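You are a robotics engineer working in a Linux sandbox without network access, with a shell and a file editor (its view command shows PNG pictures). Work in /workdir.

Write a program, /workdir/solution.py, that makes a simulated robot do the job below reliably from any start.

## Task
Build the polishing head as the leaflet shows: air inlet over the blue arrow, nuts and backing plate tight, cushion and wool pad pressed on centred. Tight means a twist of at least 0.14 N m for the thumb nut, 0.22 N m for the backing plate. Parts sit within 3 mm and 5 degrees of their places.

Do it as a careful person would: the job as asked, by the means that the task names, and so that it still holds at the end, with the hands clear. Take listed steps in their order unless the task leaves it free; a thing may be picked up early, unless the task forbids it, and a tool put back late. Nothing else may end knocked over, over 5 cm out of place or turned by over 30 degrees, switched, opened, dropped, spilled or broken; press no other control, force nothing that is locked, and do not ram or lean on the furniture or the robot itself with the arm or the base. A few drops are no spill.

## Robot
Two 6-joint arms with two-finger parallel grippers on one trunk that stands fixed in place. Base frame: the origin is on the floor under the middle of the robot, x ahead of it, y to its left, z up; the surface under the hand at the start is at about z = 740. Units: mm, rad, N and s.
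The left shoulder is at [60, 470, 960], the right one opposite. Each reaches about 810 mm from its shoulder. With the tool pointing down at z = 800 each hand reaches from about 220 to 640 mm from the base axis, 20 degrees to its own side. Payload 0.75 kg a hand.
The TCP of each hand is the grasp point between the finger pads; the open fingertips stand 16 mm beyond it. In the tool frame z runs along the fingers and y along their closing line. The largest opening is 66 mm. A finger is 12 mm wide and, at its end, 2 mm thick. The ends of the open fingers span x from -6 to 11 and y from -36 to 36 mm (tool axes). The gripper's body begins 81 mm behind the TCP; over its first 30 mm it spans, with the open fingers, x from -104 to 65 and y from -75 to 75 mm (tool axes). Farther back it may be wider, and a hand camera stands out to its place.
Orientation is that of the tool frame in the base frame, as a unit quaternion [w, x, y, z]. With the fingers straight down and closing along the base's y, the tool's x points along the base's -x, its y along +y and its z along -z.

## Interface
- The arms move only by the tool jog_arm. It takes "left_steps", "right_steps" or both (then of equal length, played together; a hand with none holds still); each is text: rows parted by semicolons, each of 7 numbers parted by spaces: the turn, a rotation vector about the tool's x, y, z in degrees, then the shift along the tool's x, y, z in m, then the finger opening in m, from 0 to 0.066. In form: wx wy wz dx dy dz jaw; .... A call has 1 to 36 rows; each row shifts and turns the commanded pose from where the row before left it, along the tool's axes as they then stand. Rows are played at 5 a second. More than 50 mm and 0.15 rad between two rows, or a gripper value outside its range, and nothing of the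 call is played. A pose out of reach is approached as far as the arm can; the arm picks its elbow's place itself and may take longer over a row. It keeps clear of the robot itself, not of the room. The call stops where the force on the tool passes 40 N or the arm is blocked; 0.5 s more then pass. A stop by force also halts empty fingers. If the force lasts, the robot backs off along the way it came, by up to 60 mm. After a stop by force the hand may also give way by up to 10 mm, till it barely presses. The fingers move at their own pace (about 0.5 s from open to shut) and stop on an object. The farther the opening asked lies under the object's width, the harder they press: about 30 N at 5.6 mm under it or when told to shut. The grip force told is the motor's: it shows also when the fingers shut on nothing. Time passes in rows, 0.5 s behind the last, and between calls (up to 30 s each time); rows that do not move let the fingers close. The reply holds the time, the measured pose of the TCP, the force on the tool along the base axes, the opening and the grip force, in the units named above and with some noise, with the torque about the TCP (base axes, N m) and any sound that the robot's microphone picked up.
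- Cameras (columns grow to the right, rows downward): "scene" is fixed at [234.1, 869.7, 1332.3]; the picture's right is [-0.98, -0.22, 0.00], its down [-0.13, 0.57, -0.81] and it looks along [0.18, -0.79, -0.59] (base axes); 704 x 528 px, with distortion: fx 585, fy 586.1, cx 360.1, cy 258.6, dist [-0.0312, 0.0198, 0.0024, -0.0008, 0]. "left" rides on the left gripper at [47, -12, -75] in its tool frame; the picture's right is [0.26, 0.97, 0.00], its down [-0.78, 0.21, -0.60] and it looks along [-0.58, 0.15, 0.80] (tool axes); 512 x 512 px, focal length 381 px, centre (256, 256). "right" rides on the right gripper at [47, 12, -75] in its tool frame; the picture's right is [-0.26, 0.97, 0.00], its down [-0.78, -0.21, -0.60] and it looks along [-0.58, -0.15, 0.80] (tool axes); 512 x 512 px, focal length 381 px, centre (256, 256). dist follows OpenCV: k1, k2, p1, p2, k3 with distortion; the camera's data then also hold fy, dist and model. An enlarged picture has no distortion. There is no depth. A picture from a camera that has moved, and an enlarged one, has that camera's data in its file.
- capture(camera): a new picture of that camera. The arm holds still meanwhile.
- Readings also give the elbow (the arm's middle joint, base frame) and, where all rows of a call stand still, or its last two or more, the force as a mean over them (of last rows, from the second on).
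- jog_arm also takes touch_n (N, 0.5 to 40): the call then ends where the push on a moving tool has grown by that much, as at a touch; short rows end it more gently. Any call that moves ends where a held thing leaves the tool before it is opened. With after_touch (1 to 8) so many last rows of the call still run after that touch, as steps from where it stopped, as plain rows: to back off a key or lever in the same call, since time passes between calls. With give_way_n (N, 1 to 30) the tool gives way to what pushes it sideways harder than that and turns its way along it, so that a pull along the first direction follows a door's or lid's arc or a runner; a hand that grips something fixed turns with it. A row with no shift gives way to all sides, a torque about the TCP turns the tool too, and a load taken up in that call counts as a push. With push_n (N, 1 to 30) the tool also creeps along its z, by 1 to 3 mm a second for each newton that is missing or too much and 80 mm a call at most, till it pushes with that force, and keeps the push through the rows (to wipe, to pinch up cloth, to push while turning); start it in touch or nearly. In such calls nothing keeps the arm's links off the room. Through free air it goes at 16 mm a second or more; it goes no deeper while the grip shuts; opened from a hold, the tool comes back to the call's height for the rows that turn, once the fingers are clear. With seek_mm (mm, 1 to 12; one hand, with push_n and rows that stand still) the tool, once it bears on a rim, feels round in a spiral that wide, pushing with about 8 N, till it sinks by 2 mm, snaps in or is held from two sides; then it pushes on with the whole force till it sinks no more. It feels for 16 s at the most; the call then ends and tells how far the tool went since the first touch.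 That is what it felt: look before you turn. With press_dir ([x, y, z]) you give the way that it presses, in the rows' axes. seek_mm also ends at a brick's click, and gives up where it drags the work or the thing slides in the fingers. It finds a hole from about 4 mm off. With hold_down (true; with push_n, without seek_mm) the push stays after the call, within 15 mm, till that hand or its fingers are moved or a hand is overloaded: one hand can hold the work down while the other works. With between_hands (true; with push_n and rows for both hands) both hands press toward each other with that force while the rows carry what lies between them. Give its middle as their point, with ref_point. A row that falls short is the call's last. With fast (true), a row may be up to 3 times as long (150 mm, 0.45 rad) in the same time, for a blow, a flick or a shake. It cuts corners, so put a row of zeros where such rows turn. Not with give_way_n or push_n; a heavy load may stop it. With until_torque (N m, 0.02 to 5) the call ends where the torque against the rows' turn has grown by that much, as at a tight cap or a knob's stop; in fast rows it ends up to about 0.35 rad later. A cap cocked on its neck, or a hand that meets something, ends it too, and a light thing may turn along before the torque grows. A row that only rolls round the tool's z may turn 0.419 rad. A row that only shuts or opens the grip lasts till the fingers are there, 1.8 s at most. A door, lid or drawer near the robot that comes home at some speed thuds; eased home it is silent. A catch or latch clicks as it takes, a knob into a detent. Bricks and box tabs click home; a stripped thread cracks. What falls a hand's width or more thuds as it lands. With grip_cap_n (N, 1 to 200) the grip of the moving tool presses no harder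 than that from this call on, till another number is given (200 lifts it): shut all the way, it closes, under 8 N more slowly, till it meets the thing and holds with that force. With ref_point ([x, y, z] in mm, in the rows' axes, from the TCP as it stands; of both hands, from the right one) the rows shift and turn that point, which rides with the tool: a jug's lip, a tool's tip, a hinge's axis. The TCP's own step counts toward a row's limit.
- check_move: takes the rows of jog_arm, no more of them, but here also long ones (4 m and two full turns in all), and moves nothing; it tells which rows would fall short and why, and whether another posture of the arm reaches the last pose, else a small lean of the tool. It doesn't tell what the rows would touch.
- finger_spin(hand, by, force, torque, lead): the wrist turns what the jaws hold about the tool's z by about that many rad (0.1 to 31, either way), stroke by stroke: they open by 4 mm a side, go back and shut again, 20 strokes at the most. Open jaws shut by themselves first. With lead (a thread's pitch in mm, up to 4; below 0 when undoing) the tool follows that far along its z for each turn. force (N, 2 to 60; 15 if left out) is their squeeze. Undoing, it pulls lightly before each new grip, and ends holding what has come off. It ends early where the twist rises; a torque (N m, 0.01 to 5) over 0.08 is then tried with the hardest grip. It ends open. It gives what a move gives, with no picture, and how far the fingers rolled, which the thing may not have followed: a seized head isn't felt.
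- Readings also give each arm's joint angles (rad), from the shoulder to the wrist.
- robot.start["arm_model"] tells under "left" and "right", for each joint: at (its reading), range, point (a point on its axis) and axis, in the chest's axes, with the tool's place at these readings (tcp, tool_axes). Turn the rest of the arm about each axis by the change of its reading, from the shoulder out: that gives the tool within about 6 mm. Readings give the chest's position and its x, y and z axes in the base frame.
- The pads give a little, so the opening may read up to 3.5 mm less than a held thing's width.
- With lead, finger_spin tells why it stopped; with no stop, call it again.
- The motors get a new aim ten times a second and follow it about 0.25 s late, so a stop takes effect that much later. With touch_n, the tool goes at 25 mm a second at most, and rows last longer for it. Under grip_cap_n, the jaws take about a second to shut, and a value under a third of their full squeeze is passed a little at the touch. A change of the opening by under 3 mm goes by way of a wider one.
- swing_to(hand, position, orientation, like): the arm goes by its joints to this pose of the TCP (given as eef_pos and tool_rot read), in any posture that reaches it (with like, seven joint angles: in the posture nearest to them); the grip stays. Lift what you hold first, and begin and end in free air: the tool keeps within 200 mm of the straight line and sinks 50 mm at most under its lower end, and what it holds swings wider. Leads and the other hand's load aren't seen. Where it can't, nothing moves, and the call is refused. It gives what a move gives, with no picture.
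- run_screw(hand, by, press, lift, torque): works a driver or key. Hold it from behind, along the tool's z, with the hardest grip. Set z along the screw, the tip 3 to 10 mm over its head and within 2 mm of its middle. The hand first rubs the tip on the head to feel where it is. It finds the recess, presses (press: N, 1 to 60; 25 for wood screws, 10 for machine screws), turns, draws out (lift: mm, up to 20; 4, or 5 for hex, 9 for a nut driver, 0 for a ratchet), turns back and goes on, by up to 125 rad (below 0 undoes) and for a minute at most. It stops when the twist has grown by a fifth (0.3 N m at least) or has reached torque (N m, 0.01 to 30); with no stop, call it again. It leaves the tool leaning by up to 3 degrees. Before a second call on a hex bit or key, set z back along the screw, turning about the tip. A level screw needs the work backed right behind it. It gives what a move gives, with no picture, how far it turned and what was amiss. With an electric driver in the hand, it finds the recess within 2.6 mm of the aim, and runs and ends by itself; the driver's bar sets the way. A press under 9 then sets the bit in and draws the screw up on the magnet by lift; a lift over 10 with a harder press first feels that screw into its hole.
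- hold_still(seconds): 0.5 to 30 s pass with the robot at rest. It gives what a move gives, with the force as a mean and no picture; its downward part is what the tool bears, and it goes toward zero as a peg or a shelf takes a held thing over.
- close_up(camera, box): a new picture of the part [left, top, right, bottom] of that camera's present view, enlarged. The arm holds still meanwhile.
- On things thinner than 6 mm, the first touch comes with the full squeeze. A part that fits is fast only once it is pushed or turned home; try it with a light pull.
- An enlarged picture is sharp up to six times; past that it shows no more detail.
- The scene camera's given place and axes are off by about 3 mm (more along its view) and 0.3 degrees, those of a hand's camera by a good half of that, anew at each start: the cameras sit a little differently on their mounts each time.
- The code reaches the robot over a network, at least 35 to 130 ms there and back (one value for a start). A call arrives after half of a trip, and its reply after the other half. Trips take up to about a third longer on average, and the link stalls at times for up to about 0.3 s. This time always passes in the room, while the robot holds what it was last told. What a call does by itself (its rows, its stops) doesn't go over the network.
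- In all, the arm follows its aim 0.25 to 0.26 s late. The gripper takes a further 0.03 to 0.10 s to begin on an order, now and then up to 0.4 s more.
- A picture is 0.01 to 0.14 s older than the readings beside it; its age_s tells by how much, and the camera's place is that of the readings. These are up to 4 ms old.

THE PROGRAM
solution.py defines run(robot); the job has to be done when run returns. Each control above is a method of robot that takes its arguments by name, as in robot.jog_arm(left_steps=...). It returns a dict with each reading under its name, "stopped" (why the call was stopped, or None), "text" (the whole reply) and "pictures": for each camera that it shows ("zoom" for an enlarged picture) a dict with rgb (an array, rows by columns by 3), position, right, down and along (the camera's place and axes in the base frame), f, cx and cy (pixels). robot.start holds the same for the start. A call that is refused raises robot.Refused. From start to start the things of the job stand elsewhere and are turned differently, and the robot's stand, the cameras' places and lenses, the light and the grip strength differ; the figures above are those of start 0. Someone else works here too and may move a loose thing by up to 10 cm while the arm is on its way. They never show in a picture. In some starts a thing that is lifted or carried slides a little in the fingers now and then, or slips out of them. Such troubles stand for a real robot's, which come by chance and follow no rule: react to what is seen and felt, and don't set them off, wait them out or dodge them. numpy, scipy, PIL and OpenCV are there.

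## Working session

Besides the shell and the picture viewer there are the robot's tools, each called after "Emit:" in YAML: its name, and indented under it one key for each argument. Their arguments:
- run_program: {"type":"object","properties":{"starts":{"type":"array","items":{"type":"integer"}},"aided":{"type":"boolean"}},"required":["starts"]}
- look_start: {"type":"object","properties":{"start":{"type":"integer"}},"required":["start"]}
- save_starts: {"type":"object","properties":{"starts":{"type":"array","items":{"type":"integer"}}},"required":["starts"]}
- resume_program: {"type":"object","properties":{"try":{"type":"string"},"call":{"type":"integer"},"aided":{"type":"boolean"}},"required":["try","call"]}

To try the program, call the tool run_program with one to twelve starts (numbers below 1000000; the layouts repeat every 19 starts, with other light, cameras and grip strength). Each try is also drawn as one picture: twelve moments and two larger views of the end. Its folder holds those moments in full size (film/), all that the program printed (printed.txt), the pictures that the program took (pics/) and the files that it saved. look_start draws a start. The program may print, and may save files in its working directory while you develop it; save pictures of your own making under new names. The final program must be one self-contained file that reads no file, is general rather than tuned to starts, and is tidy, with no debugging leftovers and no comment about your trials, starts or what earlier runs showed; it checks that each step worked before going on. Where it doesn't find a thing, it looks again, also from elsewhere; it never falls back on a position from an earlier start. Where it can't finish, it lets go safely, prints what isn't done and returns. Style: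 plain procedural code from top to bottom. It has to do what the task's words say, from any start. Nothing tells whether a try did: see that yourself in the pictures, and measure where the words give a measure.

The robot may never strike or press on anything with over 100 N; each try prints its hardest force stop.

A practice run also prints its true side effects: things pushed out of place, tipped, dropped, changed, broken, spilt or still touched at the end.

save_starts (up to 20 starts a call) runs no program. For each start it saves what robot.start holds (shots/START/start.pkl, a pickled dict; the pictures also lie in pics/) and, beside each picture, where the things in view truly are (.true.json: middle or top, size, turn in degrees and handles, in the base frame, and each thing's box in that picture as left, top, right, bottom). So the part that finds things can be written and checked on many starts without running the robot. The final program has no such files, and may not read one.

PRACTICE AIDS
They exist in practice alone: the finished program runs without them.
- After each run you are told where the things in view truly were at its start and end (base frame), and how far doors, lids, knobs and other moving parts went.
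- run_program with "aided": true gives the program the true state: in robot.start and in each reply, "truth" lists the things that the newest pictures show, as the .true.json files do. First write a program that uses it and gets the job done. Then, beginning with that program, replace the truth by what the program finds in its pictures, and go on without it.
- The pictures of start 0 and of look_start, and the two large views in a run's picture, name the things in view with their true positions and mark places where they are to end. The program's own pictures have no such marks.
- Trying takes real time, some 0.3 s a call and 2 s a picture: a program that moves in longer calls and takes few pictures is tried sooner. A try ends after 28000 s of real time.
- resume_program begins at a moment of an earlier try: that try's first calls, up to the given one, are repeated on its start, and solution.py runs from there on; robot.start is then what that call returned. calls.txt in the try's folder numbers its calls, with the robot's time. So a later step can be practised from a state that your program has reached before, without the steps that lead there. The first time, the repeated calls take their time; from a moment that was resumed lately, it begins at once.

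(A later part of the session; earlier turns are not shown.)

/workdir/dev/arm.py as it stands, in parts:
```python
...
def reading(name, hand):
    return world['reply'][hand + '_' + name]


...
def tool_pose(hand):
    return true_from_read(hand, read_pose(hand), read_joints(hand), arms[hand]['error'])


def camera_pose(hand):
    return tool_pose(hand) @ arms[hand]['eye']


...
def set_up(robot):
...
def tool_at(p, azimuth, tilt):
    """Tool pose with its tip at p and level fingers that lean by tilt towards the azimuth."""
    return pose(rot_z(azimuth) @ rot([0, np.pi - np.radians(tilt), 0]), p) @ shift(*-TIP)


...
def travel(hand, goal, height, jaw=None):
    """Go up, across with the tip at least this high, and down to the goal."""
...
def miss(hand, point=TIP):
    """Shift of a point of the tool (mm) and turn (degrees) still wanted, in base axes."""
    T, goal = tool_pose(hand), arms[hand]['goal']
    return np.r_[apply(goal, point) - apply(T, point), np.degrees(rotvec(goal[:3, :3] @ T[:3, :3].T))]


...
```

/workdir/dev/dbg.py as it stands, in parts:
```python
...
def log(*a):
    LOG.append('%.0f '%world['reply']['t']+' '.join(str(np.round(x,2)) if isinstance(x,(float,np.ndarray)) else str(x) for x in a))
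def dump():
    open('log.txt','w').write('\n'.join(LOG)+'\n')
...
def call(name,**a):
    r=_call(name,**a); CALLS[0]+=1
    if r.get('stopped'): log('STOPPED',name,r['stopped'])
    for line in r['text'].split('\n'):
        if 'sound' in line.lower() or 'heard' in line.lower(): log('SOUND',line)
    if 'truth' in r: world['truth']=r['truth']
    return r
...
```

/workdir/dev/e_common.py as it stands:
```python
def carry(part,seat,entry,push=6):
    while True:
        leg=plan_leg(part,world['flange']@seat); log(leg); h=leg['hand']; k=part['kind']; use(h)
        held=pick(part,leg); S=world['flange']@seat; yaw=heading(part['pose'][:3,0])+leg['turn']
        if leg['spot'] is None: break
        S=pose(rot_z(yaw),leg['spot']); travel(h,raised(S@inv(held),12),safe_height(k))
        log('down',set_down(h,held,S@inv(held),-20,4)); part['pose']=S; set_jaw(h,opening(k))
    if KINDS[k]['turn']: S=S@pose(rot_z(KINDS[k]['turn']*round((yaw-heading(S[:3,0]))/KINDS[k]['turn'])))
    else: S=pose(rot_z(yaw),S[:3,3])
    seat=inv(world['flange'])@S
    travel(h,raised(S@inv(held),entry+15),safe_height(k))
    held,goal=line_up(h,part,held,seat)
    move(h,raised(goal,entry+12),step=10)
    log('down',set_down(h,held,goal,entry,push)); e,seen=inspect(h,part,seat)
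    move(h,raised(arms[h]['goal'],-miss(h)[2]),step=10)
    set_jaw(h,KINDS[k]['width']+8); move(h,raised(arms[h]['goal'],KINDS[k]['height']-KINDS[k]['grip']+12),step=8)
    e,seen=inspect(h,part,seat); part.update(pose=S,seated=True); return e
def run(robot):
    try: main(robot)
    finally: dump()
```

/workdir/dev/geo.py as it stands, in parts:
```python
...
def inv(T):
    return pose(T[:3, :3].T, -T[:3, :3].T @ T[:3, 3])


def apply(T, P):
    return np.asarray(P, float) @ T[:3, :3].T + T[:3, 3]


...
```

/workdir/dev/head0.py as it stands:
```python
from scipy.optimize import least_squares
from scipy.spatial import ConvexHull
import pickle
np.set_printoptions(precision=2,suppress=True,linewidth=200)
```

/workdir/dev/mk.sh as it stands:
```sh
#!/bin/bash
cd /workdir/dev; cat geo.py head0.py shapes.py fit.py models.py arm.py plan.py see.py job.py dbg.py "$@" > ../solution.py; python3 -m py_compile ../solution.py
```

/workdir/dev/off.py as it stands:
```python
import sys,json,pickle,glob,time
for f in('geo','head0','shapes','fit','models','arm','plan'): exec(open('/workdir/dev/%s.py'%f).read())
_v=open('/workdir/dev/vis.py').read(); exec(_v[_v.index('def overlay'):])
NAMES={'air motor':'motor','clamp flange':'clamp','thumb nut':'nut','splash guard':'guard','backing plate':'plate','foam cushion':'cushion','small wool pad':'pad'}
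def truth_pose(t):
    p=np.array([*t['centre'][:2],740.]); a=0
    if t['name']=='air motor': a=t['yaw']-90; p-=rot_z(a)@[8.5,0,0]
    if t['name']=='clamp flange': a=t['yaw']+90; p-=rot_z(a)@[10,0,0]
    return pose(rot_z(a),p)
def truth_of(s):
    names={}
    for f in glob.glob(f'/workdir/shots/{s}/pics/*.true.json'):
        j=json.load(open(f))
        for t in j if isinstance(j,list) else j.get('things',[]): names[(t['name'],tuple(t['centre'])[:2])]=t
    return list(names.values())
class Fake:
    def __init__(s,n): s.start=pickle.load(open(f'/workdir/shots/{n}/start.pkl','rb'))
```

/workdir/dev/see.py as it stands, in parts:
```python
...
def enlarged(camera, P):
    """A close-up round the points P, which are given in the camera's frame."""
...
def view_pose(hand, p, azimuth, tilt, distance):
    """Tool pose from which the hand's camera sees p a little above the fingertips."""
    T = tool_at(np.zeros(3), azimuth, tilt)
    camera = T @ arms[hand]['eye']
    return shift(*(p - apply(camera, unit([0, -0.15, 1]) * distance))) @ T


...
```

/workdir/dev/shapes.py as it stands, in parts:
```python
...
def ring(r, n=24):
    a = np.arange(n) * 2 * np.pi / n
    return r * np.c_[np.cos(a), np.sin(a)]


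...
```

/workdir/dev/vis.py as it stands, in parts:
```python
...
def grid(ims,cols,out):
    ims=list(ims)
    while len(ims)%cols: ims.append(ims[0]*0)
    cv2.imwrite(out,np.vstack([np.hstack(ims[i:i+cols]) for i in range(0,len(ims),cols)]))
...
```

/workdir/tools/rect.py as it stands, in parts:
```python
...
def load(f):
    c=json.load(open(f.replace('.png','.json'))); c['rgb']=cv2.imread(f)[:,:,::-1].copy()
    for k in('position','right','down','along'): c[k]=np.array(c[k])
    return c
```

```bash
cd /workdir/runs/013_start4; cat log.txt | cut -c1-170 | grep -v '^  fit'
```

```text
158 {'hand': 'left', 'tilt': np.int64(6), 'azimuth': np.int64(330), 'turn': np.int64(10), 'spot': None, 'cost': np.float64(3.120949666086861)}
164 hover [ 0.97  1.78 -1.55 -0.03  0.31  0.37]
169 grasp [-0.98 -0.06  0.77  0.16  0.14  0.37]
170 width 18.4 33.1 [-0.89 -0.48  1.17  0.05  0.17  0.4 ]
173 lifted 18.4 [ 0.93  0.54 -0.02  0.11 -0.24 -0.  ]
178 lineup [-0.19  0.81 21.63 -0.16 -0.43 -0.07]
180    low 15.3 [-0.2  -0.26  0.29 -0.36 -0.05  0.06] [-0.1, -0.1, 1.5]
181    low 12.3 [ 0.52  0.89  0.8  -0.2  -0.43  0.07] [-0.4, 1.7, 2.1]
182    low 10.8 [-0.01 -0.79  1.87 -0.48 -0.03  0.29] [1.1, -0.9, 1.7]
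182    low 10.3 [ 0.26  0.36  1.68 -0.03 -0.22 -0.03] [1.1, 0.2, 1.0]
183    low 8.8 [-0.28  0.17  0.37 -0.01 -0.11 -0.14] [0.9, -0.4, 1.6]
184    low 7.3 [ 0.29 -0.35  1.57 -0.05 -0.34 -0.14] [-1.7, 0.7, 1.0]
185    low 5.8 [-0.49  0.15  0.47 -0.04 -0.1   0.33] [0.9, -0.4, 2.2]
186    low 4.3 [-0.35  0.17 -0.53 -0.03 -0.23 -0.14] [-3.1, 2.1, 3.3]
187    low 2.8 [ 0.65 -0.47  2.45 -0.51 -0.25  0.19] [2.2, -2.3, 0.9]
187    low 1.3 [ 0.8  -0.72  1.96 -0.3  -0.41  0.09] [-3.7, 1.2, 3.0]
188    low -0.2 [ 0.49 -0.59  0.75  0.06 -0.36 -0.12] [0.3, 0.7, 11.6]
188 down -0.95
189 inspect 0.93 [-0.39  0.47 -0.3  -0.14 -0.5  -0.  ] [([530.0, 170.0, 828.0], {'yaw': -163.0, 'tilt': 0, 'foot_top_z': [821.0, 835.0]}), ([567.0, 81.0, 747.0], {'yaw': 
195 inspect 0.85 [-0.7   0.72 -0.03 -0.32 -0.27 -0.  ] [([530.0, 170.0, 828.0], {'yaw': -163.0, 'tilt': 0, 'foot_top_z': [821.0, 835.0]}), ([567.0, 81.0, 747.0], {'yaw': 
195 E [-0.7   0.72 -0.03 -0.32 -0.27 -0.  ]
195 {'hand': 'left', 'tilt': np.int64(18), 'azimuth': np.int64(320), 'turn': np.int64(10), 'spot': None, 'cost': np.float64(25.665419432683727)}
202 hover [ 2.95  2.09  0.95 -0.4  -0.3   0.63]
210 grasp [ 0.43 -0.9   2.6  -0.03 -0.37 -0.29]
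211 width 18.8 33.0 [ 0.02 -1.23  2.1  -0.15 -0.32 -0.2 ]
214 lifted 18.8 [ 0.93  0.5  -0.04  0.27  0.1  -0.  ]
219 lineup [-1.06  0.68 23.19 -0.72  0.23  0.12]
221    low 15.3 [ 0.4   0.18 -1.41 -0.23  0.06  0.45] [0.2, -0.9, 1.2]
222    low 12.3 [ 0.45  0.89 -1.02  0.17 -0.18 -0.18] [0.9, -1.6, 1.8]
223    low 10.8 [-0.7   0.29 -0.79 -0.08  0.37  0.12] [0.4, -0.2, 1.8]
224    low 9.3 [ 1.55 -0.32  0.76  0.02 -0.25 -0.08] [-1.3, 1.4, -0.6]
224    low 8.8 [-1.39 -0.33  0.02 -0.2   0.27 -0.02] [-4.4, 2.7, 0.4]
225    low 8.3 [-1.53  1.34 -0.17  0.13  0.06 -0.2 ] [-3.0, 2.9, -0.7]
226    low 7.8 [-1.54  1.42 -0.67  0.07  0.08  0.13] [-0.5, 1.0, 0.7]
227    low 7.3 [ 1.84 -0.77  1.21 -0.51 -0.58  0.44] [-0.7, -0.2, 0.7]
228    low 5.8 [ 1.7  -0.61  1.06  0.02 -0.5  -0.42] [-0.1, -0.1, 1.1]
228    low 4.3 [ 0.49 -0.31  0.22 -0.14 -0.08  0.48] [0.8, -0.5, 1.5]
229    low 2.8 [ 0.39 -0.78  0.41 -0.12 -0.12 -0.35] [-0.9, 0.8, 1.9]
230    low 1.3 [ 0.5  -0.79  1.21 -0.18 -0.2  -0.09] [-0.5, 1.2, 3.4]
231    low -0.2 [ 0.4  -0.79 -0.19 -0.18 -0.2  -0.09] [-2.6, 1.9, 6.6]
232    low -1.7 [ 0.02 -0.68 -1.54  0.26  0.06  0.42] [-7.0, 3.9, 13.1]
232 down -0.16
233 inspect 0.95 [-0.54  0.27 -0.34 -0.29 -0.36  0.  ] [([531.0, 170.0, 828.0], {'yaw': -163.0, 'tilt': 0, 'foot_top_z': [821.0, 835.0]}), ([471.0, 205.0, 828.0], {'yaw':
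238 inspect 0.91 [-0.61  0.39 -0.3  -0.32 -0.4  -0.  ] [([531.0, 170.0, 828.0], {'yaw': -163.0, 'tilt': 0, 'foot_top_z': [821.0, 835.0]}), ([471.0, 205.0, 828.0], {'yaw':
238 E [-0.61  0.39 -0.3  -0.32 -0.4  -0.  ]
238 {'hand': 'left', 'tilt': np.int64(12), 'azimuth': np.int64(310), 'turn': np.int64(310), 'spot': None, 'cost': np.float64(3.907173450018087)}
246 hover [ 2.62  1.37  0.91 -0.19  0.04  0.72]
253 grasp [-0.57  0.48 -0.9  -0.28 -0.08 -0.04]
254 width 18.8 33.1 [-0.91  0.82 -1.72 -0.18  0.12 -0.04]
257 lifted 18.8 [ 0.8  -0.53 -0.13  0.25 -0.33 -0.  ]
263 lineup [-0.4   0.41 22.63  0.49 -0.41  0.15]
265    low 15.3 [-0.   -0.15 -0.13  0.07 -0.31  0.19] [1.1, -0.6, 1.7]
266    low 12.3 [ 0.14 -1.14  0.83 -0.48 -0.19  0.12] [-0.5, 1.4, 1.0]
266    low 10.8 [-0.52  0.98 -0.48  0.1  -0.01 -0.07] [1.5, -0.6, 1.2]
267    low 9.3 [ 0.3   0.65 -0.58  0.02 -0.08  0.03] [1.4, -1.5, 1.4]
268    low 7.8 [-0.51 -0.56 -0.78  0.01 -0.07  0.1 ] [0.7, -1.1, 1.8]
269    low 7.3 [-0.15 -0.9   0.31 -0.08 -0.21 -0.53] [1.8, -0.7, 0.9]
270    low 6.8 [-0.69 -0.15  1.29  0.02  0.11  0.25] [1.1, -0.7, 1.3]
270    low 5.3 [ 0.38  0.74  0.29 -0.06 -0.03 -0.38] [1.7, -2.3, 1.6]
271    low 3.8 [ 0.6  -0.23  1.1  -0.23 -0.12  0.12] [-2.2, 1.2, 0.9]
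272    low 2.3 [-0.17  0.08  0.19  0.09  0.03  0.26] [1.8, -0.1, 1.0]
273    low 0.8 [-0.08  0.   -0.31  0.17 -0.14 -0.53] [1.5, -0.9, 1.5]
274    low -0.7 [ 0.6  -0.23  0.38 -0.23 -0.14 -0.03] [-2.9, 2.6, 4.5]
274    low -2.2 [ 0.44 -0.22 -1.04 -0.22  0.02 -0.04] [-1.1, 2.4, 9.8]
274 down -1.16
276 inspect 0.95 [-0.04 -0.24 -0.92  0.31  0.21 -0.  ] [([530.0, 170.0, 828.0], {'yaw': -164.0, 'tilt': 0, 'foot_top_z': [821.0, 835.0]}), ([471.0, 205.0, 828.0], {'yaw':
281 inspect 0.91 [-0.23 -0.08 -0.76  0.46 -0.03 -0.  ] [([530.0, 170.0, 828.0], {'yaw': -164.0, 'tilt': 0, 'foot_top_z': [821.0, 835.0]}), ([471.0, 205.0, 828.0], {'yaw':
281 E [-0.23 -0.08 -0.76  0.46 -0.03 -0.  ]
281 CHECKPOINT nuts calls 268
281 strokes (np.float64(4.390712255081053), 'left', np.int64(24), np.int64(250), np.int64(410))
289 inspect 0.92 [-0.54  0.06  0.62 -0.25 -0.3  -0.  ] [([530.0, 170.0, 828.0], {'yaw': -164.0, 'tilt': 0, 'foot_top_z': [821.0, 835.0]}), ([471.0, 205.0, 828.0], {'yaw':
289 left 2309.75
311 stroke [-0.81  0.25 -0.88] 18.2 [-0.9  -0.62 -0.39] [-7.7, 4.7, 0.3] 0.05 back [ 0.07  1.49 -0.33] [36.0] [(36.0, 820.0)]
332 stroke [-0.05  0.54 -0.19] 18.8 [-1.21 -1.16 -0.24] [-9.0, 4.4, 2.2] 0.03 back [-0.59  0.13 -0.06] [-123.0] [(-124.0, 820.0)]
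351 stroke [-0.59  0.13 -0.06] 18.1 [-1.05 -1.12 -0.36] [-6.6, 2.1, -1.2] 0.01 back [ 0.42  1.17 -0.8 ] [74.0] [(74.0, 820.0)]
368 STOPPED jog_arm stopped in row 20 (left hand): the arm was blocked (hand on something outside); the commanded pose is now the measured one
368 stroke [-0.68  0.29 -0.7 ] 18.8 [-0.9  -0.31 -0.82] [-8.1, 2.4, 1.1] 0.04 back [0. 0. 0.] [-85.0] [(-85.0, 822.0)]
389 stroke [0. 0. 0.] 18.3 [-2.02 -4.01  1.97] [-8.2, 5.6, -1.4] 0.09 back [-1.12  1.53 -1.68] [-144.0] [(-145.0, 819.0)]
411 stroke [ 0.18 -1.86  2.44] 18.9 [-0.01 -0.86  1.69] [-5.9, 2.8, 0.1] 0.09 back [-0.29  3.86 -2.93] [57.0] [(57.0, 819.0)]
429 STOPPED jog_arm stopped in row 20 (left hand): the arm was blocked (hand on something outside); the commanded pose is now the measured one
429 stroke [-0.23 -0.26  1.15] 18.2 [-1.12 -1.67  0.92] [-7.4, 3.1, 1.1] 0.04 back [0. 0. 0.] [-106.0] [(-125.0, 824.0)]
432 STOPPED jog_arm stopped in row 6 (left hand): the arm was blocked (hand on something outside); the commanded pose is now the measured one
440 STOPPED jog_arm stopped in row 30 (left hand): the arm was blocked (hand on something outside); the commanded pose is now the measured one
440 stroke [0. 0. 0.] 17.7 [0. 0. 0.] [1.5, 0.0, 7.7] 0.06 back [0. 0. 0.] [] [(-118.0, 823.0)]
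443 STOPPED jog_arm stopped in row 5 (left hand): the arm was blocked (hand on something outside); the commanded pose is now the measured one
452 STOPPED jog_arm stopped in row 29 (left hand): the arm was blocked (hand on something outside); the commanded pose is now the measured one
452 stroke [0. 0. 0.] 17.8 [0. 0. 0.] [-0.2, 0.5, 8.6] 0.02 back [0. 0. 0.] [] [(-111.0, 823.0)]
455 STOPPED jog_arm stopped in row 5 (left hand): the arm was blocked (hand on something outside); the commanded pose is now the measured one
463 STOPPED jog_arm stopped in row 27 (left hand): the arm was blocked (hand on something outside); the commanded pose is now the measured one
463 stroke [0. 0. 0.] 17.6 [0. 0. 0.] [1.2, 1.0, 7.9] 0.23 back [0. 0. 0.] [] [(-117.0, 823.0)]
466 STOPPED jog_arm stopped in row 5 (left hand): the arm was blocked (hand on something outside); the commanded pose is now the measured one
474 STOPPED jog_arm stopped in row 29 (left hand): the arm was blocked (hand on something outside); the commanded pose is now the measured one
474 stroke [0. 0. 0.] 17.9 [0. 0. 0.] [-0.4, 0.3, 8.3] 0.06 back [0. 0. 0.] [] [(-95.0, 824.0)]
477 STOPPED jog_arm stopped in row 4 (left hand): the arm was blocked (hand on something outside); the commanded pose is now the measured one
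482 STOPPED jog_arm stopped in row 9 (left hand): the arm was blocked (hand on something outside); the commanded pose is now the measured one
482 stroke [0. 0. 0.] 18.5 [0. 0. 0.] [4.3, -3.0, 7.1] 0.02 back [0. 0. 0.] [] []
483 inspect 0.24 [-0.47 -1.41  4.67 -0.17 -1.21  0.  ] [([528.0, 155.0, 837.0], {'yaw': -90.0, 'tilt': 14, 'foot_top_z': [827.0, 846.0]}), ([466.0, 184.0, 847.0], {'yaw':
483 left 2130.66
487 STOPPED jog_arm stopped in row 1 (left hand): the arm was blocked (hand on something outside); the commanded pose is now the measured one
489 STOPPED jog_arm stopped in row 1 (left hand): the arm was blocked (hand on something outside); the commanded pose is now the measured one
490 STOPPED jog_arm stopped in row 3 (left hand): the arm was blocked (hand on something outside); the commanded pose is now the measured one
492 STOPPED jog_arm stopped in row 3 (left hand): the arm was blocked (hand on something outside); the commanded pose is now the measured one
493 STOPPED jog_arm stopped in row 3 (left hand): the arm was blocked (hand on something outside); the commanded pose is now the measured one
495 STOPPED jog_arm stopped in row 3 (left hand): the arm was blocked (hand on something outside); the commanded pose is now the measured one
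545 stroke [ 0.09 -1.33  2.1 ] 22.8 [24.72 28.89 -2.35] [-16.3, 5.4, 2.4] 1.29 back [11.62 22.9  -4.05] [] []
551 STOPPED jog_arm stopped in row 9 (left hand): the held thing left the tool; the commanded pose is now the measured one
565 stroke [-0.39 -1.83  0.04] 6.3 [0. 0. 0.] [-3.4, 3.2, -0.2] 0.02 back [ 0.04  3.69 -0.3 ] [] []
587 stroke [ 0.35 -1.08  2.45] 0.0 [-0.07 -0.43 -3.09] [-6.7, 3.7, 0.7] 0.01 back [-0.92  0.23 -3.72] [] []
606 stroke [-0.1  -0.34 -0.51] 0.0 [ 0.08 -0.04 -0.26] [-6.5, 3.1, 1.2] 0.01 back [ 1.73  3.01 -1.16] [] []
628 stroke [-0.06 -1.81  2.55] 0.0 [-0.08  0.24 -2.99] [-8.6, 3.7, 0.4] 0.02 back [-0.58  0.7  -3.64] [] []
649 stroke [-0.03 -0.43  0.18] 0.0 [ 0.24 -0.6   0.04] [-7.8, 3.4, 1.4] 0.01 back [ 0.3   0.34 -0.06] [] []
668 stroke [ 0.3   0.34 -0.06] 0.0 [ 0.55 -1.49  0.79] [-6.8, 3.5, 0.1] 0.0 back [ 0.17 -1.13 -0.41] [] []
687 stroke [ 0.17 -1.13 -0.41] 0.1 [ 0.43 -1.42  0.17] [-7.9, 3.8, -0.4] 0.02 back [ 0.34 -1.49  0.63] [] []
706 stroke [ 0.06 -0.06  0.23] 0.1 [-0.34 -0.83 -0.79] [-7.3, 4.0, 0.3] 0.01 back [-0.85 -0.26 -0.31] [] []
725 stroke [-0.85 -0.26 -0.31] 0.4 [-0.55  0.04 -1.04] [-7.6, 3.4, 0.4] 0.04 back [-0.94 -1.13 -0.55] [] []
738 stroke [-0.69  0.75 -0.52] 0.0 [ 1.61 -0.58  4.92] [6.9, -3.3, -2.0] 0.01 back [-0.53  0.39  0.22] [] []
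739 inspect 0.19 [-2.99 -0.61 -0.64 -0.18 -0.93 -0.  ] [([562.0, 152.0, 799.0], {'yaw': -123.0, 'tilt': 88, 'foot_top_z': [786.0, 813.0]}), ([622.0, -75.0, 750.0], {'yaw'
739 left 219.91
759 stroke [-0.56 -1.04  0.69] 0.0 [-0.35  0.55 -1.45] [-7.5, 3.3, 0.2] 0.06 back [-0.25 -0.08 -1.15] [] []
769 stroke [-0.25 -0.08 -1.15] 0.0 [2.2  0.43 3.12] [6.0, -4.7, -0.8] 0.02 back [-0.39 -0.15 -1.03] [] []
770 inspect 0.12 [ 0.87 -2.81 -3.8   0.4  -0.23 -0.  ] [([562.0, 153.0, 799.0], {'yaw': -122.0, 'tilt': 88, 'foot_top_z': [786.0, 813.0]}), ([622.0, -75.0, 750.0], {'yaw'
770 left -1369.66
772 strokes (np.float64(3.0906190069345163), 'left', np.int64(0), np.int64(220), np.int64(430))
777 inspect 0.16 [-5.38 -0.4   0.76  0.53 -0.54 -0.  ] [([562.0, 153.0, 799.0], {'yaw': -122.0, 'tilt': 88, 'foot_top_z': [786.0, 813.0]}), ([622.0, -75.0, 750.0], {'yaw'
777 left 2359.82
800 stroke [-1.69 -0.74 -1.02] 0.1 [3.35 1.42 8.11] [5.7, -3.8, -1.3] 0.02 back [4.49 2.93 7.53] [] []
819 stroke [-0.09  0.59  0.64] 0.4 [-0.75  1.78  1.39] [4.8, -4.0, -2.4] 0.02 back [0.04 2.36 0.93] [] []
837 stroke [ 0.43 -1.01  0.44] 0.1 [-2.13 -1.04  0.95] [5.9, -4.6, -2.4] 0.02 back [-1.55 -1.75  1.47] [] []
856 stroke [0.28 0.86 0.54] 0.0 [-0.36  1.59 -0.28] [4.4, -3.0, -3.0] 0.0 back [ 0.24  2.29 -0.14] [] []
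874 stroke [-0.54 -1.02  0.99] 0.0 [-1.42 -1.    0.39] [6.3, -3.7, -0.9] 0.0 back [-1.35 -1.22  0.69] [] []
892 stroke [-0.77  0.17  0.57] 0.1 [-1.19  0.79  1.03] [6.3, -3.5, -1.4] 0.04 back [0.77 2.56 0.7 ] [] []
910 stroke [0.08 1.01 0.61] 0.0 [-2.65 -1.85  1.38] [6.9, -4.0, -2.6] 0.03 back [-1.81 -1.33  0.82] [] []
928 stroke [ 0.28 -1.    0.83] 0.1 [-0.81 -0.36  1.09] [4.8, -3.1, -1.8] 0.01 back [-0.96 -0.09  1.3 ] [] []
946 stroke [ 1.09 -0.33  0.92] 0.0 [-0.93  0.41 -0.15] [6.1, -3.3, -2.0] 0.0 back [-0.17  1.47 -0.02] [] []
954 stroke [ 0.09  0.31 -0.5 ] 0.1 [-1.5   2.66 -4.6 ] [-2.7, 1.3, 0.6] 0.01 back [-0.36  2.96 -1.87] [] []
955 inspect 0.08 [ 1.32 -1.14 -0.88  0.22  0.19  0.  ] [([565.0, 151.0, 798.0], {'yaw': -125.0, 'tilt': 88, 'foot_top_z': [785.0, 812.0]}), ([622.0, -75.0, 750.0], {'yaw'
955 left 132.45
972 stroke [-0.89 -1.69 -0.65] 0.0 [2.24 0.7  7.45] [6.6, -3.2, -1.4] 0.03 back [2.87 2.63 8.2 ] [] []
973 inspect 0.12 [-1.14  2.22  3.51 -0.1   2.14 -0.  ] [([572.0, 150.0, 792.0], {'yaw': -135.0, 'tilt': 94, 'foot_top_z': [777.0, 806.0]}), ([622.0, -75.0, 750.0], {'yaw'
973 left 1262.13
995 stroke [0.11 0.5  0.14] 0.0 [ 0.08 -0.08  2.14] [6.3, -4.2, -1.8] 0.02 back [-0.15 -0.71  2.76] [] []
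1013 stroke [-0.04 -0.75  0.77] 0.0 [-0.94 -0.62  1.07] [6.0, -4.2, -1.2] 0.01 back [ 0.24 -0.31  1.21] [] []
1032 stroke [ 0.44 -0.11  1.08] 0.0 [-1.2  0.3  0.2] [6.2, -4.2, -2.5] 0.03 back [-0.75 -0.28  0.07] [] []
1047 stroke [-0.75 -0.28  0.07] 0.0 [-1.04 -0.14  1.32] [5.0, -3.0, -1.9] 0.01 back [-1.71 -0.98  0.95] [] []
1048 inspect 0.15 [-5.14 -1.56 -0.33  0.95 -0.73 -0.  ] [([568.0, 148.0, 799.0], {'yaw': -125.0, 'tilt': 88, 'foot_top_z': [785.0, 812.0]}), ([622.0, -75.0, 750.0], {'yaw
1048 left 330.78
1067 stroke [-0.29  0.44  0.87] 0.0 [-0.56  0.57  1.27] [6.3, -3.6, -1.9] 0.03 back [-0.66  0.04  1.78] [] []
1081 stroke [-0.38 -0.57 -0.58] 0.0 [-2.36 -0.37 -3.92] [0.2, 0.1, 1.1] 0.01 back [-0.94 -0.99  1.49] [] []
1082 inspect 0.1 [ 0.56 -1.28 -0.23  0.65  0.49 -0.  ] [([568.0, 148.0, 799.0], {'yaw': -125.0, 'tilt': 88, 'foot_top_z': [785.0, 812.0]}), ([622.0, -75.0, 750.0], {'yaw'
1082 left -84.24
1084 strokes (np.float64(3.339368455306552), 'left', np.int64(12), np.int64(220), np.int64(420))
1088 inspect 0.21 [-2.58 -1.98 -1.72 -0.42  0.53 -0.  ] [([568.0, 148.0, 799.0], {'yaw': -125.0, 'tilt': 88, 'foot_top_z': [785.0, 812.0]}), ([622.0, -75.0, 750.0], {'yaw
1088 left 1467.6
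1091 STOPPED jog_arm stopped in row 1 (left hand): the force on the tool passed its limit at 45 N (the readings are from after the stop); the commanded pose is now the me
1110 stroke [0. 0. 0.] 0.0 [ 3.07  9.63 -7.23] [-5.2, 0.2, 2.6] 0.02 back [-1.06  1.45 -4.15] [] []
1130 stroke [-0.25  0.89 -0.01] 0.0 [-1.7  -0.72 -1.57] [-5.8, 4.7, 0.5] 0.0 back [-1.61  0.18 -1.18] [] []
1150 stroke [-0.17 -0.6  -0.46] 0.0 [-0.74 -0.04 -0.5 ] [-6.2, 4.4, -0.2] 0.04 back [ 0.57  1.79 -0.72] [] []
1172 stroke [ 1.21 -1.52  3.02] 0.0 [-1.76  0.01  0.03] [-6.3, 4.1, -0.4] 0.0 back [-0.39  0.71 -0.52] [] []
1191 stroke [-0.39  0.71 -0.52] 0.0 [-1.69 -0.64 -0.74] [-6.9, 3.5, -0.4] 0.0 back [-0.95  0.42 -1.07] [] []
1198 stroke [-0.95  0.42 -1.07] 0.1 [ 0.56 -1.54  5.07] [6.7, -5.9, -1.7] 0.03 back [-0.11  0.6  -1.3 ] [] []
1199 inspect 0.09 [ 0.96  0.41  0.43  0.16  0.35 -0.  ] [([455.0, 239.0, 835.0], {'yaw': -61.0, 'tilt': 0, 'foot_top_z': [828.0, 842.0]}), ([622.0, -75.0, 750.0], {'yaw':
1199 left 605.11
1219 stroke [0.46 0.46 0.68] 0.1 [-0.68 -0.54  0.42] [-7.6, 4.3, 0.7] 0.06 back [-0.12  0.04  0.01] [] []
1238 stroke [-0.12  0.04  0.01] 0.1 [-1.18 -1.11  0.76] [-5.4, 4.9, -0.7] 0.02 back [ 0.08 -0.2  -0.36] [] []
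1257 stroke [ 0.08 -0.2  -0.36] 0.0 [-1.26 -1.   -0.58] [-6.3, 4.6, -0.9] 0.01 back [-0.17 -0.41 -0.6 ] [] []
1262 stroke [-0.17 -0.41 -0.6 ] 0.0 [ 0.45 -2.41  5.86] [6.0, -5.6, -1.7] 0.03 back [ 0.13 -0.04 -0.31] [] []
1263 inspect 0.09 [4.59 0.47 1.87 0.27 1.35 0.  ] [([458.0, 237.0, 835.0], {'yaw': -65.0, 'tilt': 0, 'foot_top_z': [828.0, 842.0]}), ([622.0, -75.0, 750.0], {'yaw': -24.0
1263 left 672.34
1284 stroke [-0.27 -1.02 -0.4 ] 0.1 [-0.79 -0.7  -1.07] [-6.1, 4.1, -1.1] 0.0 back [-0.38 -0.15 -0.99] [] []
1302 stroke [-0.38 -0.15 -0.99] 0.0 [-1.09 -0.1  -1.12] [-6.4, 4.4, 0.2] 0.0 back [ 0.66  0.2  -1.55] [] []
1324 stroke [-0.09  0.76  0.37] 0.1 [-0.48 -2.6  -0.77] [-7.8, 4.5, 1.0] 0.02 back [ 0.91 -1.95 -0.4 ] [] []
1334 stroke [-0.61 -0.24  0.01] 0.0 [ 0.81 -1.94  5.75] [6.4, -4.9, -1.3] 0.01 back [-0.77  0.56 -0.48] [] []
1336 inspect 0.18 [-3.44  0.07  4.63 -0.07  0.46  0.  ] [([459.0, 236.0, 835.0], {'yaw': -67.0, 'tilt': 0, 'foot_top_z': [828.0, 842.0]}), ([622.0, -75.0, 750.0], {'yaw':
1336 left 1665.02
1358 stroke [ 0.76 -0.63  0.81] 0.0 [-2.43 -0.76 -6.53] [-6.4, 3.1, 0.9] 0.02 back [-1.02  0.37 -5.84] [] []
1378 stroke [-0.19  0.14 -0.8 ] 0.2 [-1.71 -1.21 -0.74] [-6.4, 3.9, -0.1] 0.01 back [-0.27 -0.26 -0.07] [] []
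1397 stroke [-0.27 -0.26 -0.07] 0.0 [-1.04 -1.63 -0.26] [-6.7, 3.7, -0.9] 0.02 back [ 0.23 -0.12 -0.23] [] []
1416 stroke [ 0.23 -0.12 -0.23] 0.0 [-1.76 -1.71 -0.97] [-6.5, 5.1, -0.4] 0.0 back [ 0.16 -0.57 -0.02] [] []
1435 stroke [ 0.16 -0.57 -0.02] 0.0 [-1.55 -1.93  0.27] [-6.1, 4.6, 1.1] 0.03 back [ 0.24 -1.29  0.9 ] [] []
1455 stroke [-0.89 -0.61 -0.17] 0.0 [-1.24 -1.33 -0.48] [-6.0, 4.4, 0.3] 0.01 back [-0.17 -0.57 -0.11] [] []
1461 stroke [-0.17 -0.57 -0.11] 0.0 [ 0.36 -2.16  6.21] [7.3, -4.8, -2.4] 0.04 back [ 0.27 -0.14  0.23] [] []
1462 inspect 0.18 [-4.21 -1.72  1.77  0.61 -0.01 -0.  ] [([468.0, 224.0, 835.0], {'yaw': -84.0, 'tilt': 0, 'foot_top_z': [828.0, 842.0]}), ([622.0, -75.0, 750.0], {'yaw':
1462 left 1086.84
1484 stroke [ 0.09 -1.03  1.1 ] 0.0 [-1.27 -2.07 -0.46] [-6.3, 3.7, 0.6] 0.04 back [ 0.19 -0.28  0.32] [] []
1503 stroke [ 0.19 -0.28  0.32] 0.1 [-1.38 -2.07  0.08] [-6.3, 3.5, 0.3] 0.0 back [-0.12 -0.57  0.53] [] []
1522 stroke [-0.12 -0.57  0.53] 0.0 [-2.33 -1.5   0.3 ] [-6.5, 4.8, 0.5] 0.01 back [-0.51 -0.54  0.47] [] []
1530 stroke [-0.51 -0.54  0.47] 0.0 [ 1.32 -2.44  6.66] [6.2, -5.4, -1.5] 0.01 back [-0.28 -0.65  0.88] [] []
1531 CHECKPOINT down calls 711
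```

```bash
cd /workdir
cd runs/013_start4; ls film; awk '$2>345 && $2<372' calls.txt
```

```text
00_157s.png
01_199s.png
02_233s.png
03_290s.png
04_377s.png
05_477s.png
06_565s.png
07_706s.png
08_883s.png
09_1086s.png
10_1276s.png
11_1531s.png
289 350.6 s jog_arm
290 351.6 s jog_arm
291 353.0 s jog_arm
292 360.7 s jog_arm
293 362.9 s jog_arm
294 367.5 s jog_arm
295 368.9 s jog_arm
```

View /workdir/runs/013_start4/film.png

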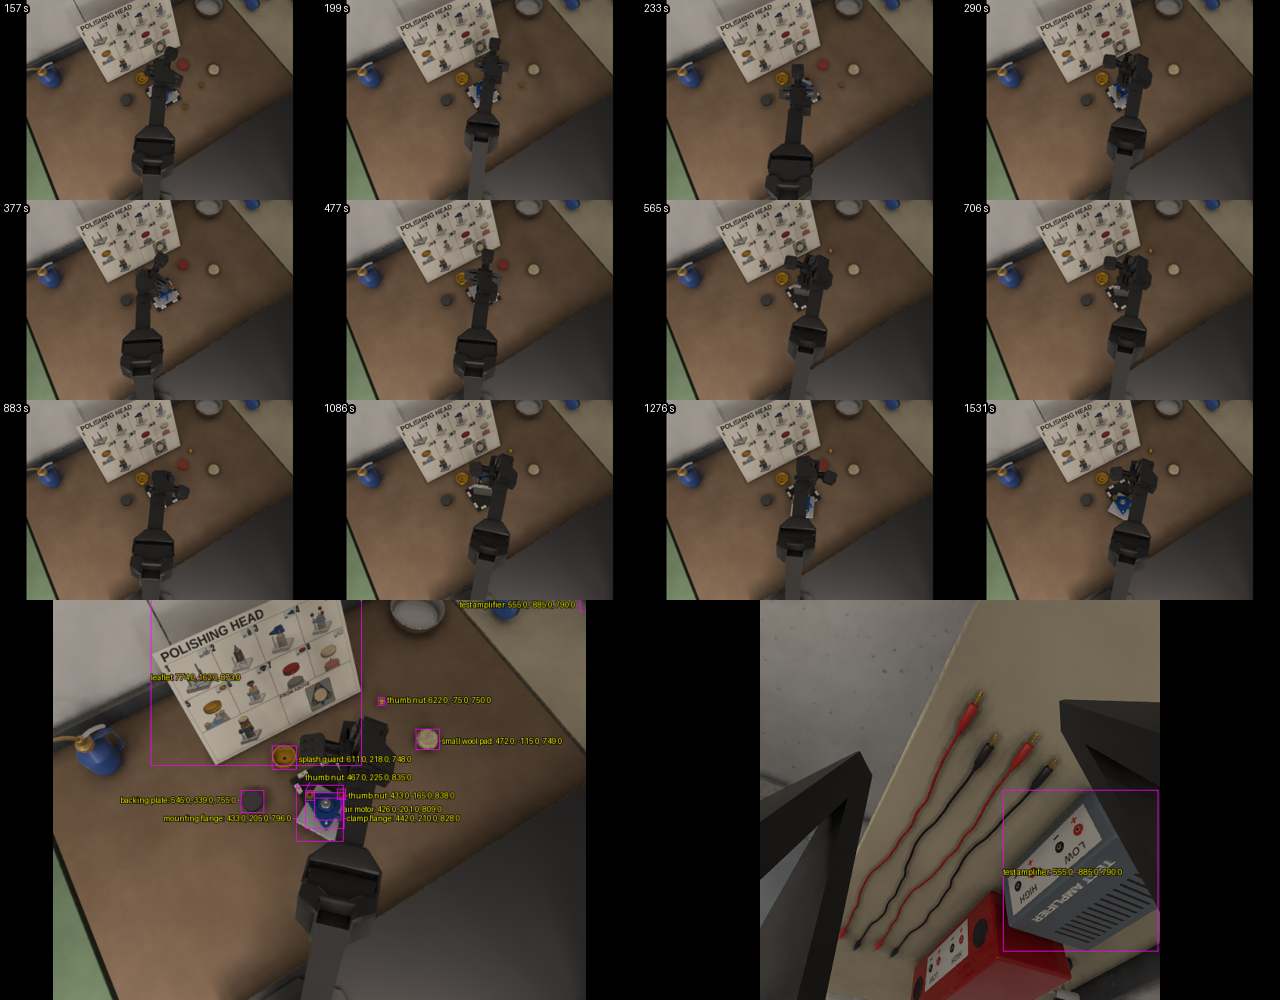

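```bash
cd /workdir/dev; cat > e11.py <<'E'
def main(robot):
    set_up(robot); D=[]; p=np.array([380,60,930.])
    travel('left',tool_at(p,0,0),940,27)
    travel('right',view_pose('right',p+[0,0,35],90,55,240),940,66)
    for az,jaw in((90,27),(45,27),(0,27),(-45,27),(-90,27),(-90,66),(-135,27)):
        travel('left',tool_at(p,az,0),930,jaw); call('hold_still',seconds=1)
        A=inv(camera_pose('right'))@tool_pose('left')
        D.append((enlarged('right',apply(A,[[x,y,z] for x,y in ring(75,8) for z in(35,-125)])),A,reading('grip_width','left')))
        D.append((enlarged('right',apply(A,[[x,y,z] for x,y in ring(50,8) for z in(35,-55)])),A,reading('grip_width','left')))
    pickle.dump(D,open('data.pkl','wb'))
E
./mk.sh e_common.py e11.py
```

```text
(no output)
```

Emit:
run_program:
  starts: [4]
  aided: true

```text
start 4: the program ran to its end; ended at 34 s after 30 calls; force stops 0; side effects: none; picture: runs/014_start4/film.png
truly, at the start (base frame, mm): air motor middle [346.0, 194.0, 788.0], turned 13.0 degrees; clamp flange middle [421.0, 434.0, 749.0], turned -58.0 degrees; splash guard middle [611.0, 218.0, 748.0], turned -133.0 degrees; thumb nut middle [381.0, 115.0, 747.0], turned -173.0 degrees; thumb nut middle [567.0, 81.0, 747.0], turned -134.0 degrees; thumb nut middle [431.0, -15.0, 747.0], turned -107.0 degrees; backing plate middle [545.0, 339.0, 755.0], turned -9.0 degrees; foam cushion middle [573.0, 3.0, 746.0], turned 57.0 degrees; small wool pad middle [472.0, -115.0, 749.0], turned 2.0 degrees; mounting flange middle [490.0, 170.0, 786.0], turned -90.0 degrees
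truly, at the end (base frame, mm): air motor middle [346.0, 194.0, 788.0], turned 13.0 degrees; clamp flange middle [421.0, 434.0, 749.0], turned -58.0 degrees; splash guard middle [611.0, 218.0, 748.0], turned -133.0 degrees; thumb nut middle [381.0, 115.0, 747.0], turned -173.0 degrees; thumb nut middle [567.0, 81.0, 747.0], turned -134.0 degrees; thumb nut middle [431.0, -15.0, 747.0], turned -107.0 degrees; backing plate middle [545.0, 339.0, 755.0], turned -9.0 degrees; foam cushion middle [573.0, 3.0, 746.0], turned 57.0 degrees; small wool pad middle [472.0, -115.0, 749.0], turned 2.0 degrees; mounting flange middle [490.0, 170.0, 786.0], turned -90.0 degrees; leaflet middle [774.0, 162.0, 873.0], turned -91.0 degrees
```

```bash
cd /workdir/dev; cat > /tmp/a.py <<'E'
exec(open('/workdir/dev/off.py').read())
D=pickle.load(open(sorted(glob.glob('/workdir/runs/*/data.pkl'))[-1],'rb'))
grid([cv2.resize((255*(d[0]['rgb'][:,:,::-1]/255.)**.5).astype(np.uint8),(384,384),interpolation=cv2.INTER_AREA) for d in D[::2]+D[1::2][:5]],4,'/tmp/fing1.png')
E
python3 /tmp/a.py; ls ../runs | tail -2
```

```text
013_start4
014_start4
```

View /tmp/fing1.png

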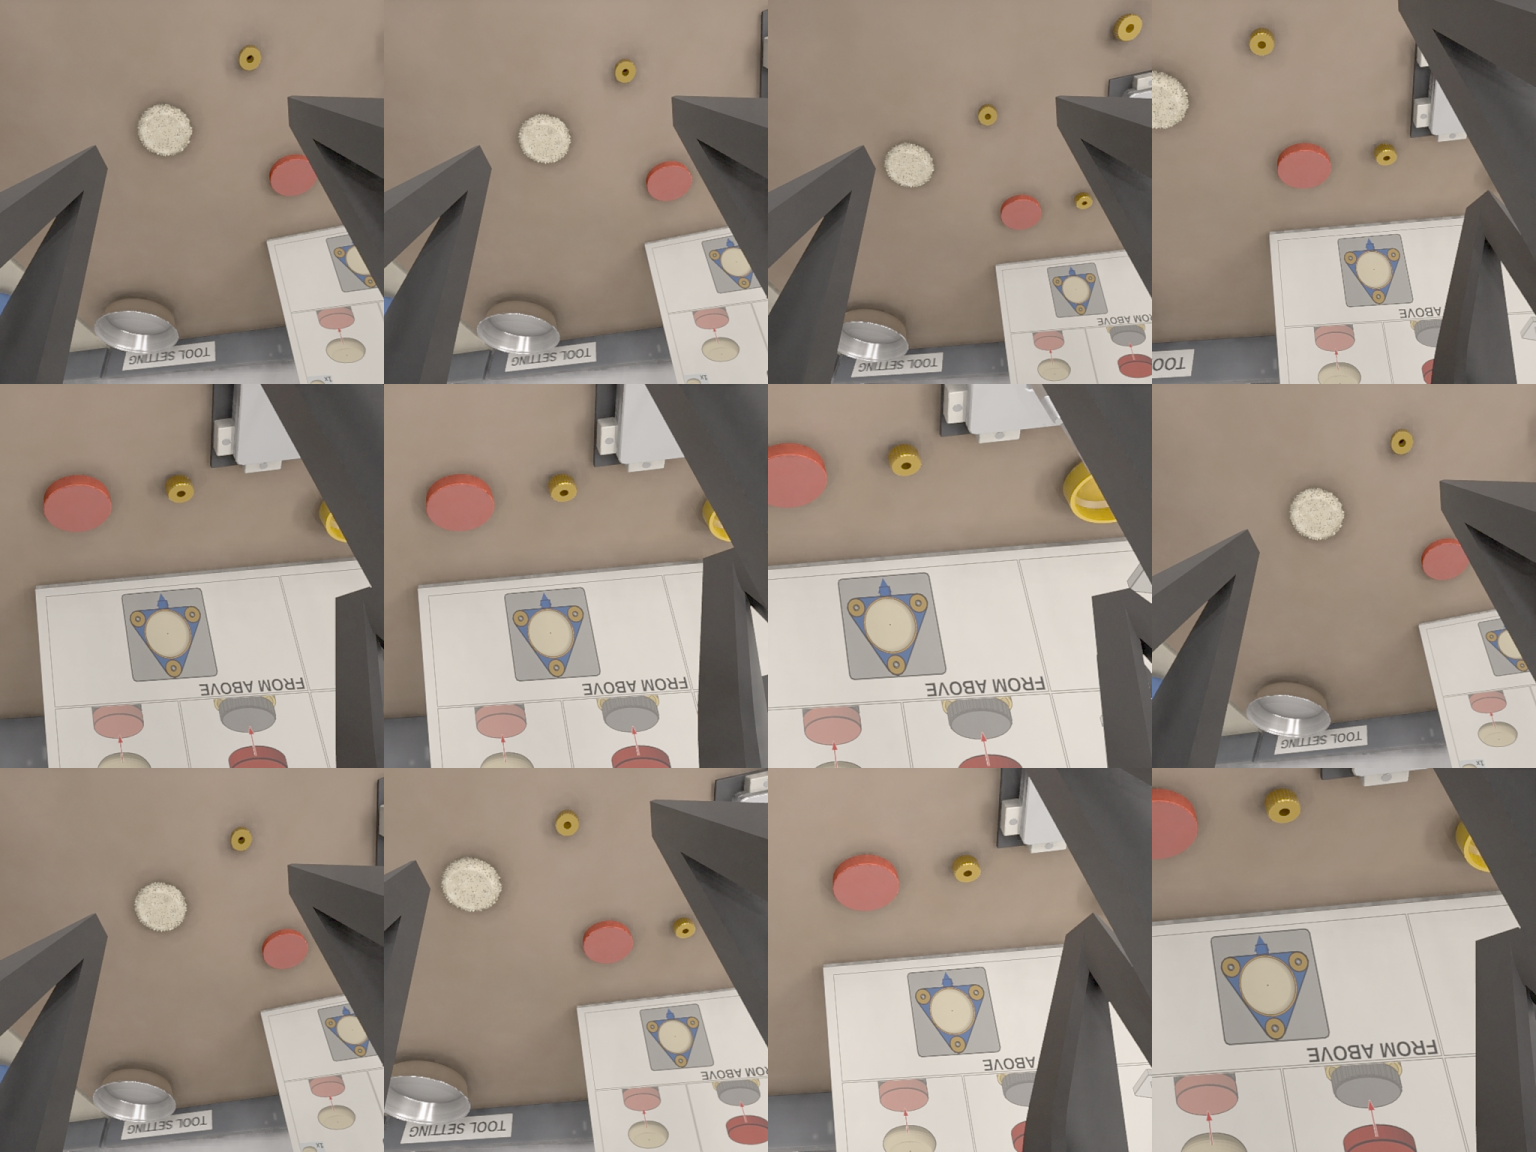

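```bash
cd /workdir/runs/014_start4; cat log.txt; head -12 calls.txt
```

```text
32 STOPPED jog_arm stopped in row 5 (left hand): the arm was blocked (hand on the other arm); the commanded pose is now the measured one
1 3.0 s jog_arm
2 4.0 s jog_arm
3 8.2 s jog_arm
4 9.8 s hold_still
5 9.8 s close_up
6 9.9 s close_up
7 12.5 s jog_arm
8 14.1 s hold_still
9 14.2 s close_up
10 14.2 s close_up
11 16.8 s jog_arm
12 18.4 s hold_still
```

```bash
cd /workdir/dev; cat > e11.py <<'E'
def main(robot):
    set_up(robot); D=[]; p=np.array([400,190,920.])
    travel('right',tool_at([380,-200,980],50,30),980,66)
    travel('left',tool_at(p,0,0),940,27)
    travel('right',view_pose('right',p+[0,0,35],75,55,330),940,66); log(miss('right'))
    for az,jaw in((75,27),(30,27),(-15,27),(-60,27),(-105,27),(-105,66),(-150,27)):
        travel('left',tool_at(p,az,0),920,jaw); call('hold_still',seconds=1)
        A=inv(camera_pose('right'))@tool_pose('left')
        D.append((enlarged('right',apply(A,[[x,y,z] for x,y in ring(85,8) for z in(45,-145)])),A,reading('grip_width','left')))
        D.append((enlarged('right',apply(A,[[x,y,z] for x,y in ring(60,8) for z in(45,-65)])),A,reading('grip_width','left')))
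    pickle.dump(D,open('data.pkl','wb'))
E
./mk.sh e_common.py e11.py
```

```text
(no output)
```

Emit:
run_program:
  starts: [4]
  aided: true

```text
start 4: the program ran to its end; ended at 39 s after 31 calls; force stops 0; side effects: none; picture: runs/015_start4/film.png
truly, at the start (base frame, mm): air motor middle [346.0, 194.0, 788.0], turned 13.0 degrees; clamp flange middle [421.0, 434.0, 749.0], turned -58.0 degrees; splash guard middle [611.0, 218.0, 748.0], turned -133.0 degrees; thumb nut middle [381.0, 115.0, 747.0], turned -173.0 degrees; thumb nut middle [567.0, 81.0, 747.0], turned -134.0 degrees; thumb nut middle [431.0, -15.0, 747.0], turned -107.0 degrees; backing plate middle [545.0, 339.0, 755.0], turned -9.0 degrees; foam cushion middle [573.0, 3.0, 746.0], turned 57.0 degrees; small wool pad middle [472.0, -115.0, 749.0], turned 2.0 degrees; mounting flange middle [490.0, 170.0, 786.0], turned -90.0 degrees
truly, at the end (base frame, mm): air motor middle [346.0, 194.0, 788.0], turned 13.0 degrees; clamp flange middle [421.0, 434.0, 749.0], turned -58.0 degrees; splash guard middle [611.0, 218.0, 748.0], turned -133.0 degrees; thumb nut middle [381.0, 115.0, 747.0], turned -173.0 degrees; thumb nut middle [431.0, -15.0, 747.0], turned -107.0 degrees; backing plate middle [545.0, 339.0, 755.0], turned -9.0 degrees; foam cushion middle [573.0, 3.0, 746.0], turned 57.0 degrees; small wool pad middle [472.0, -115.0, 749.0], turned 2.0 degrees; mounting flange middle [490.0, 170.0, 786.0], turned -90.0 degrees; leaflet middle [774.0, 162.0, 873.0], turned -91.0 degrees
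```

```bash
cd /workdir/dev; cat ../runs/015*/log.txt; sed -i 's/fing1/fing2/' /tmp/a.py; python3 /tmp/a.py
```

```text
9 [ 2.62  4.1  -1.56  0.16  0.11 -0.08]
```

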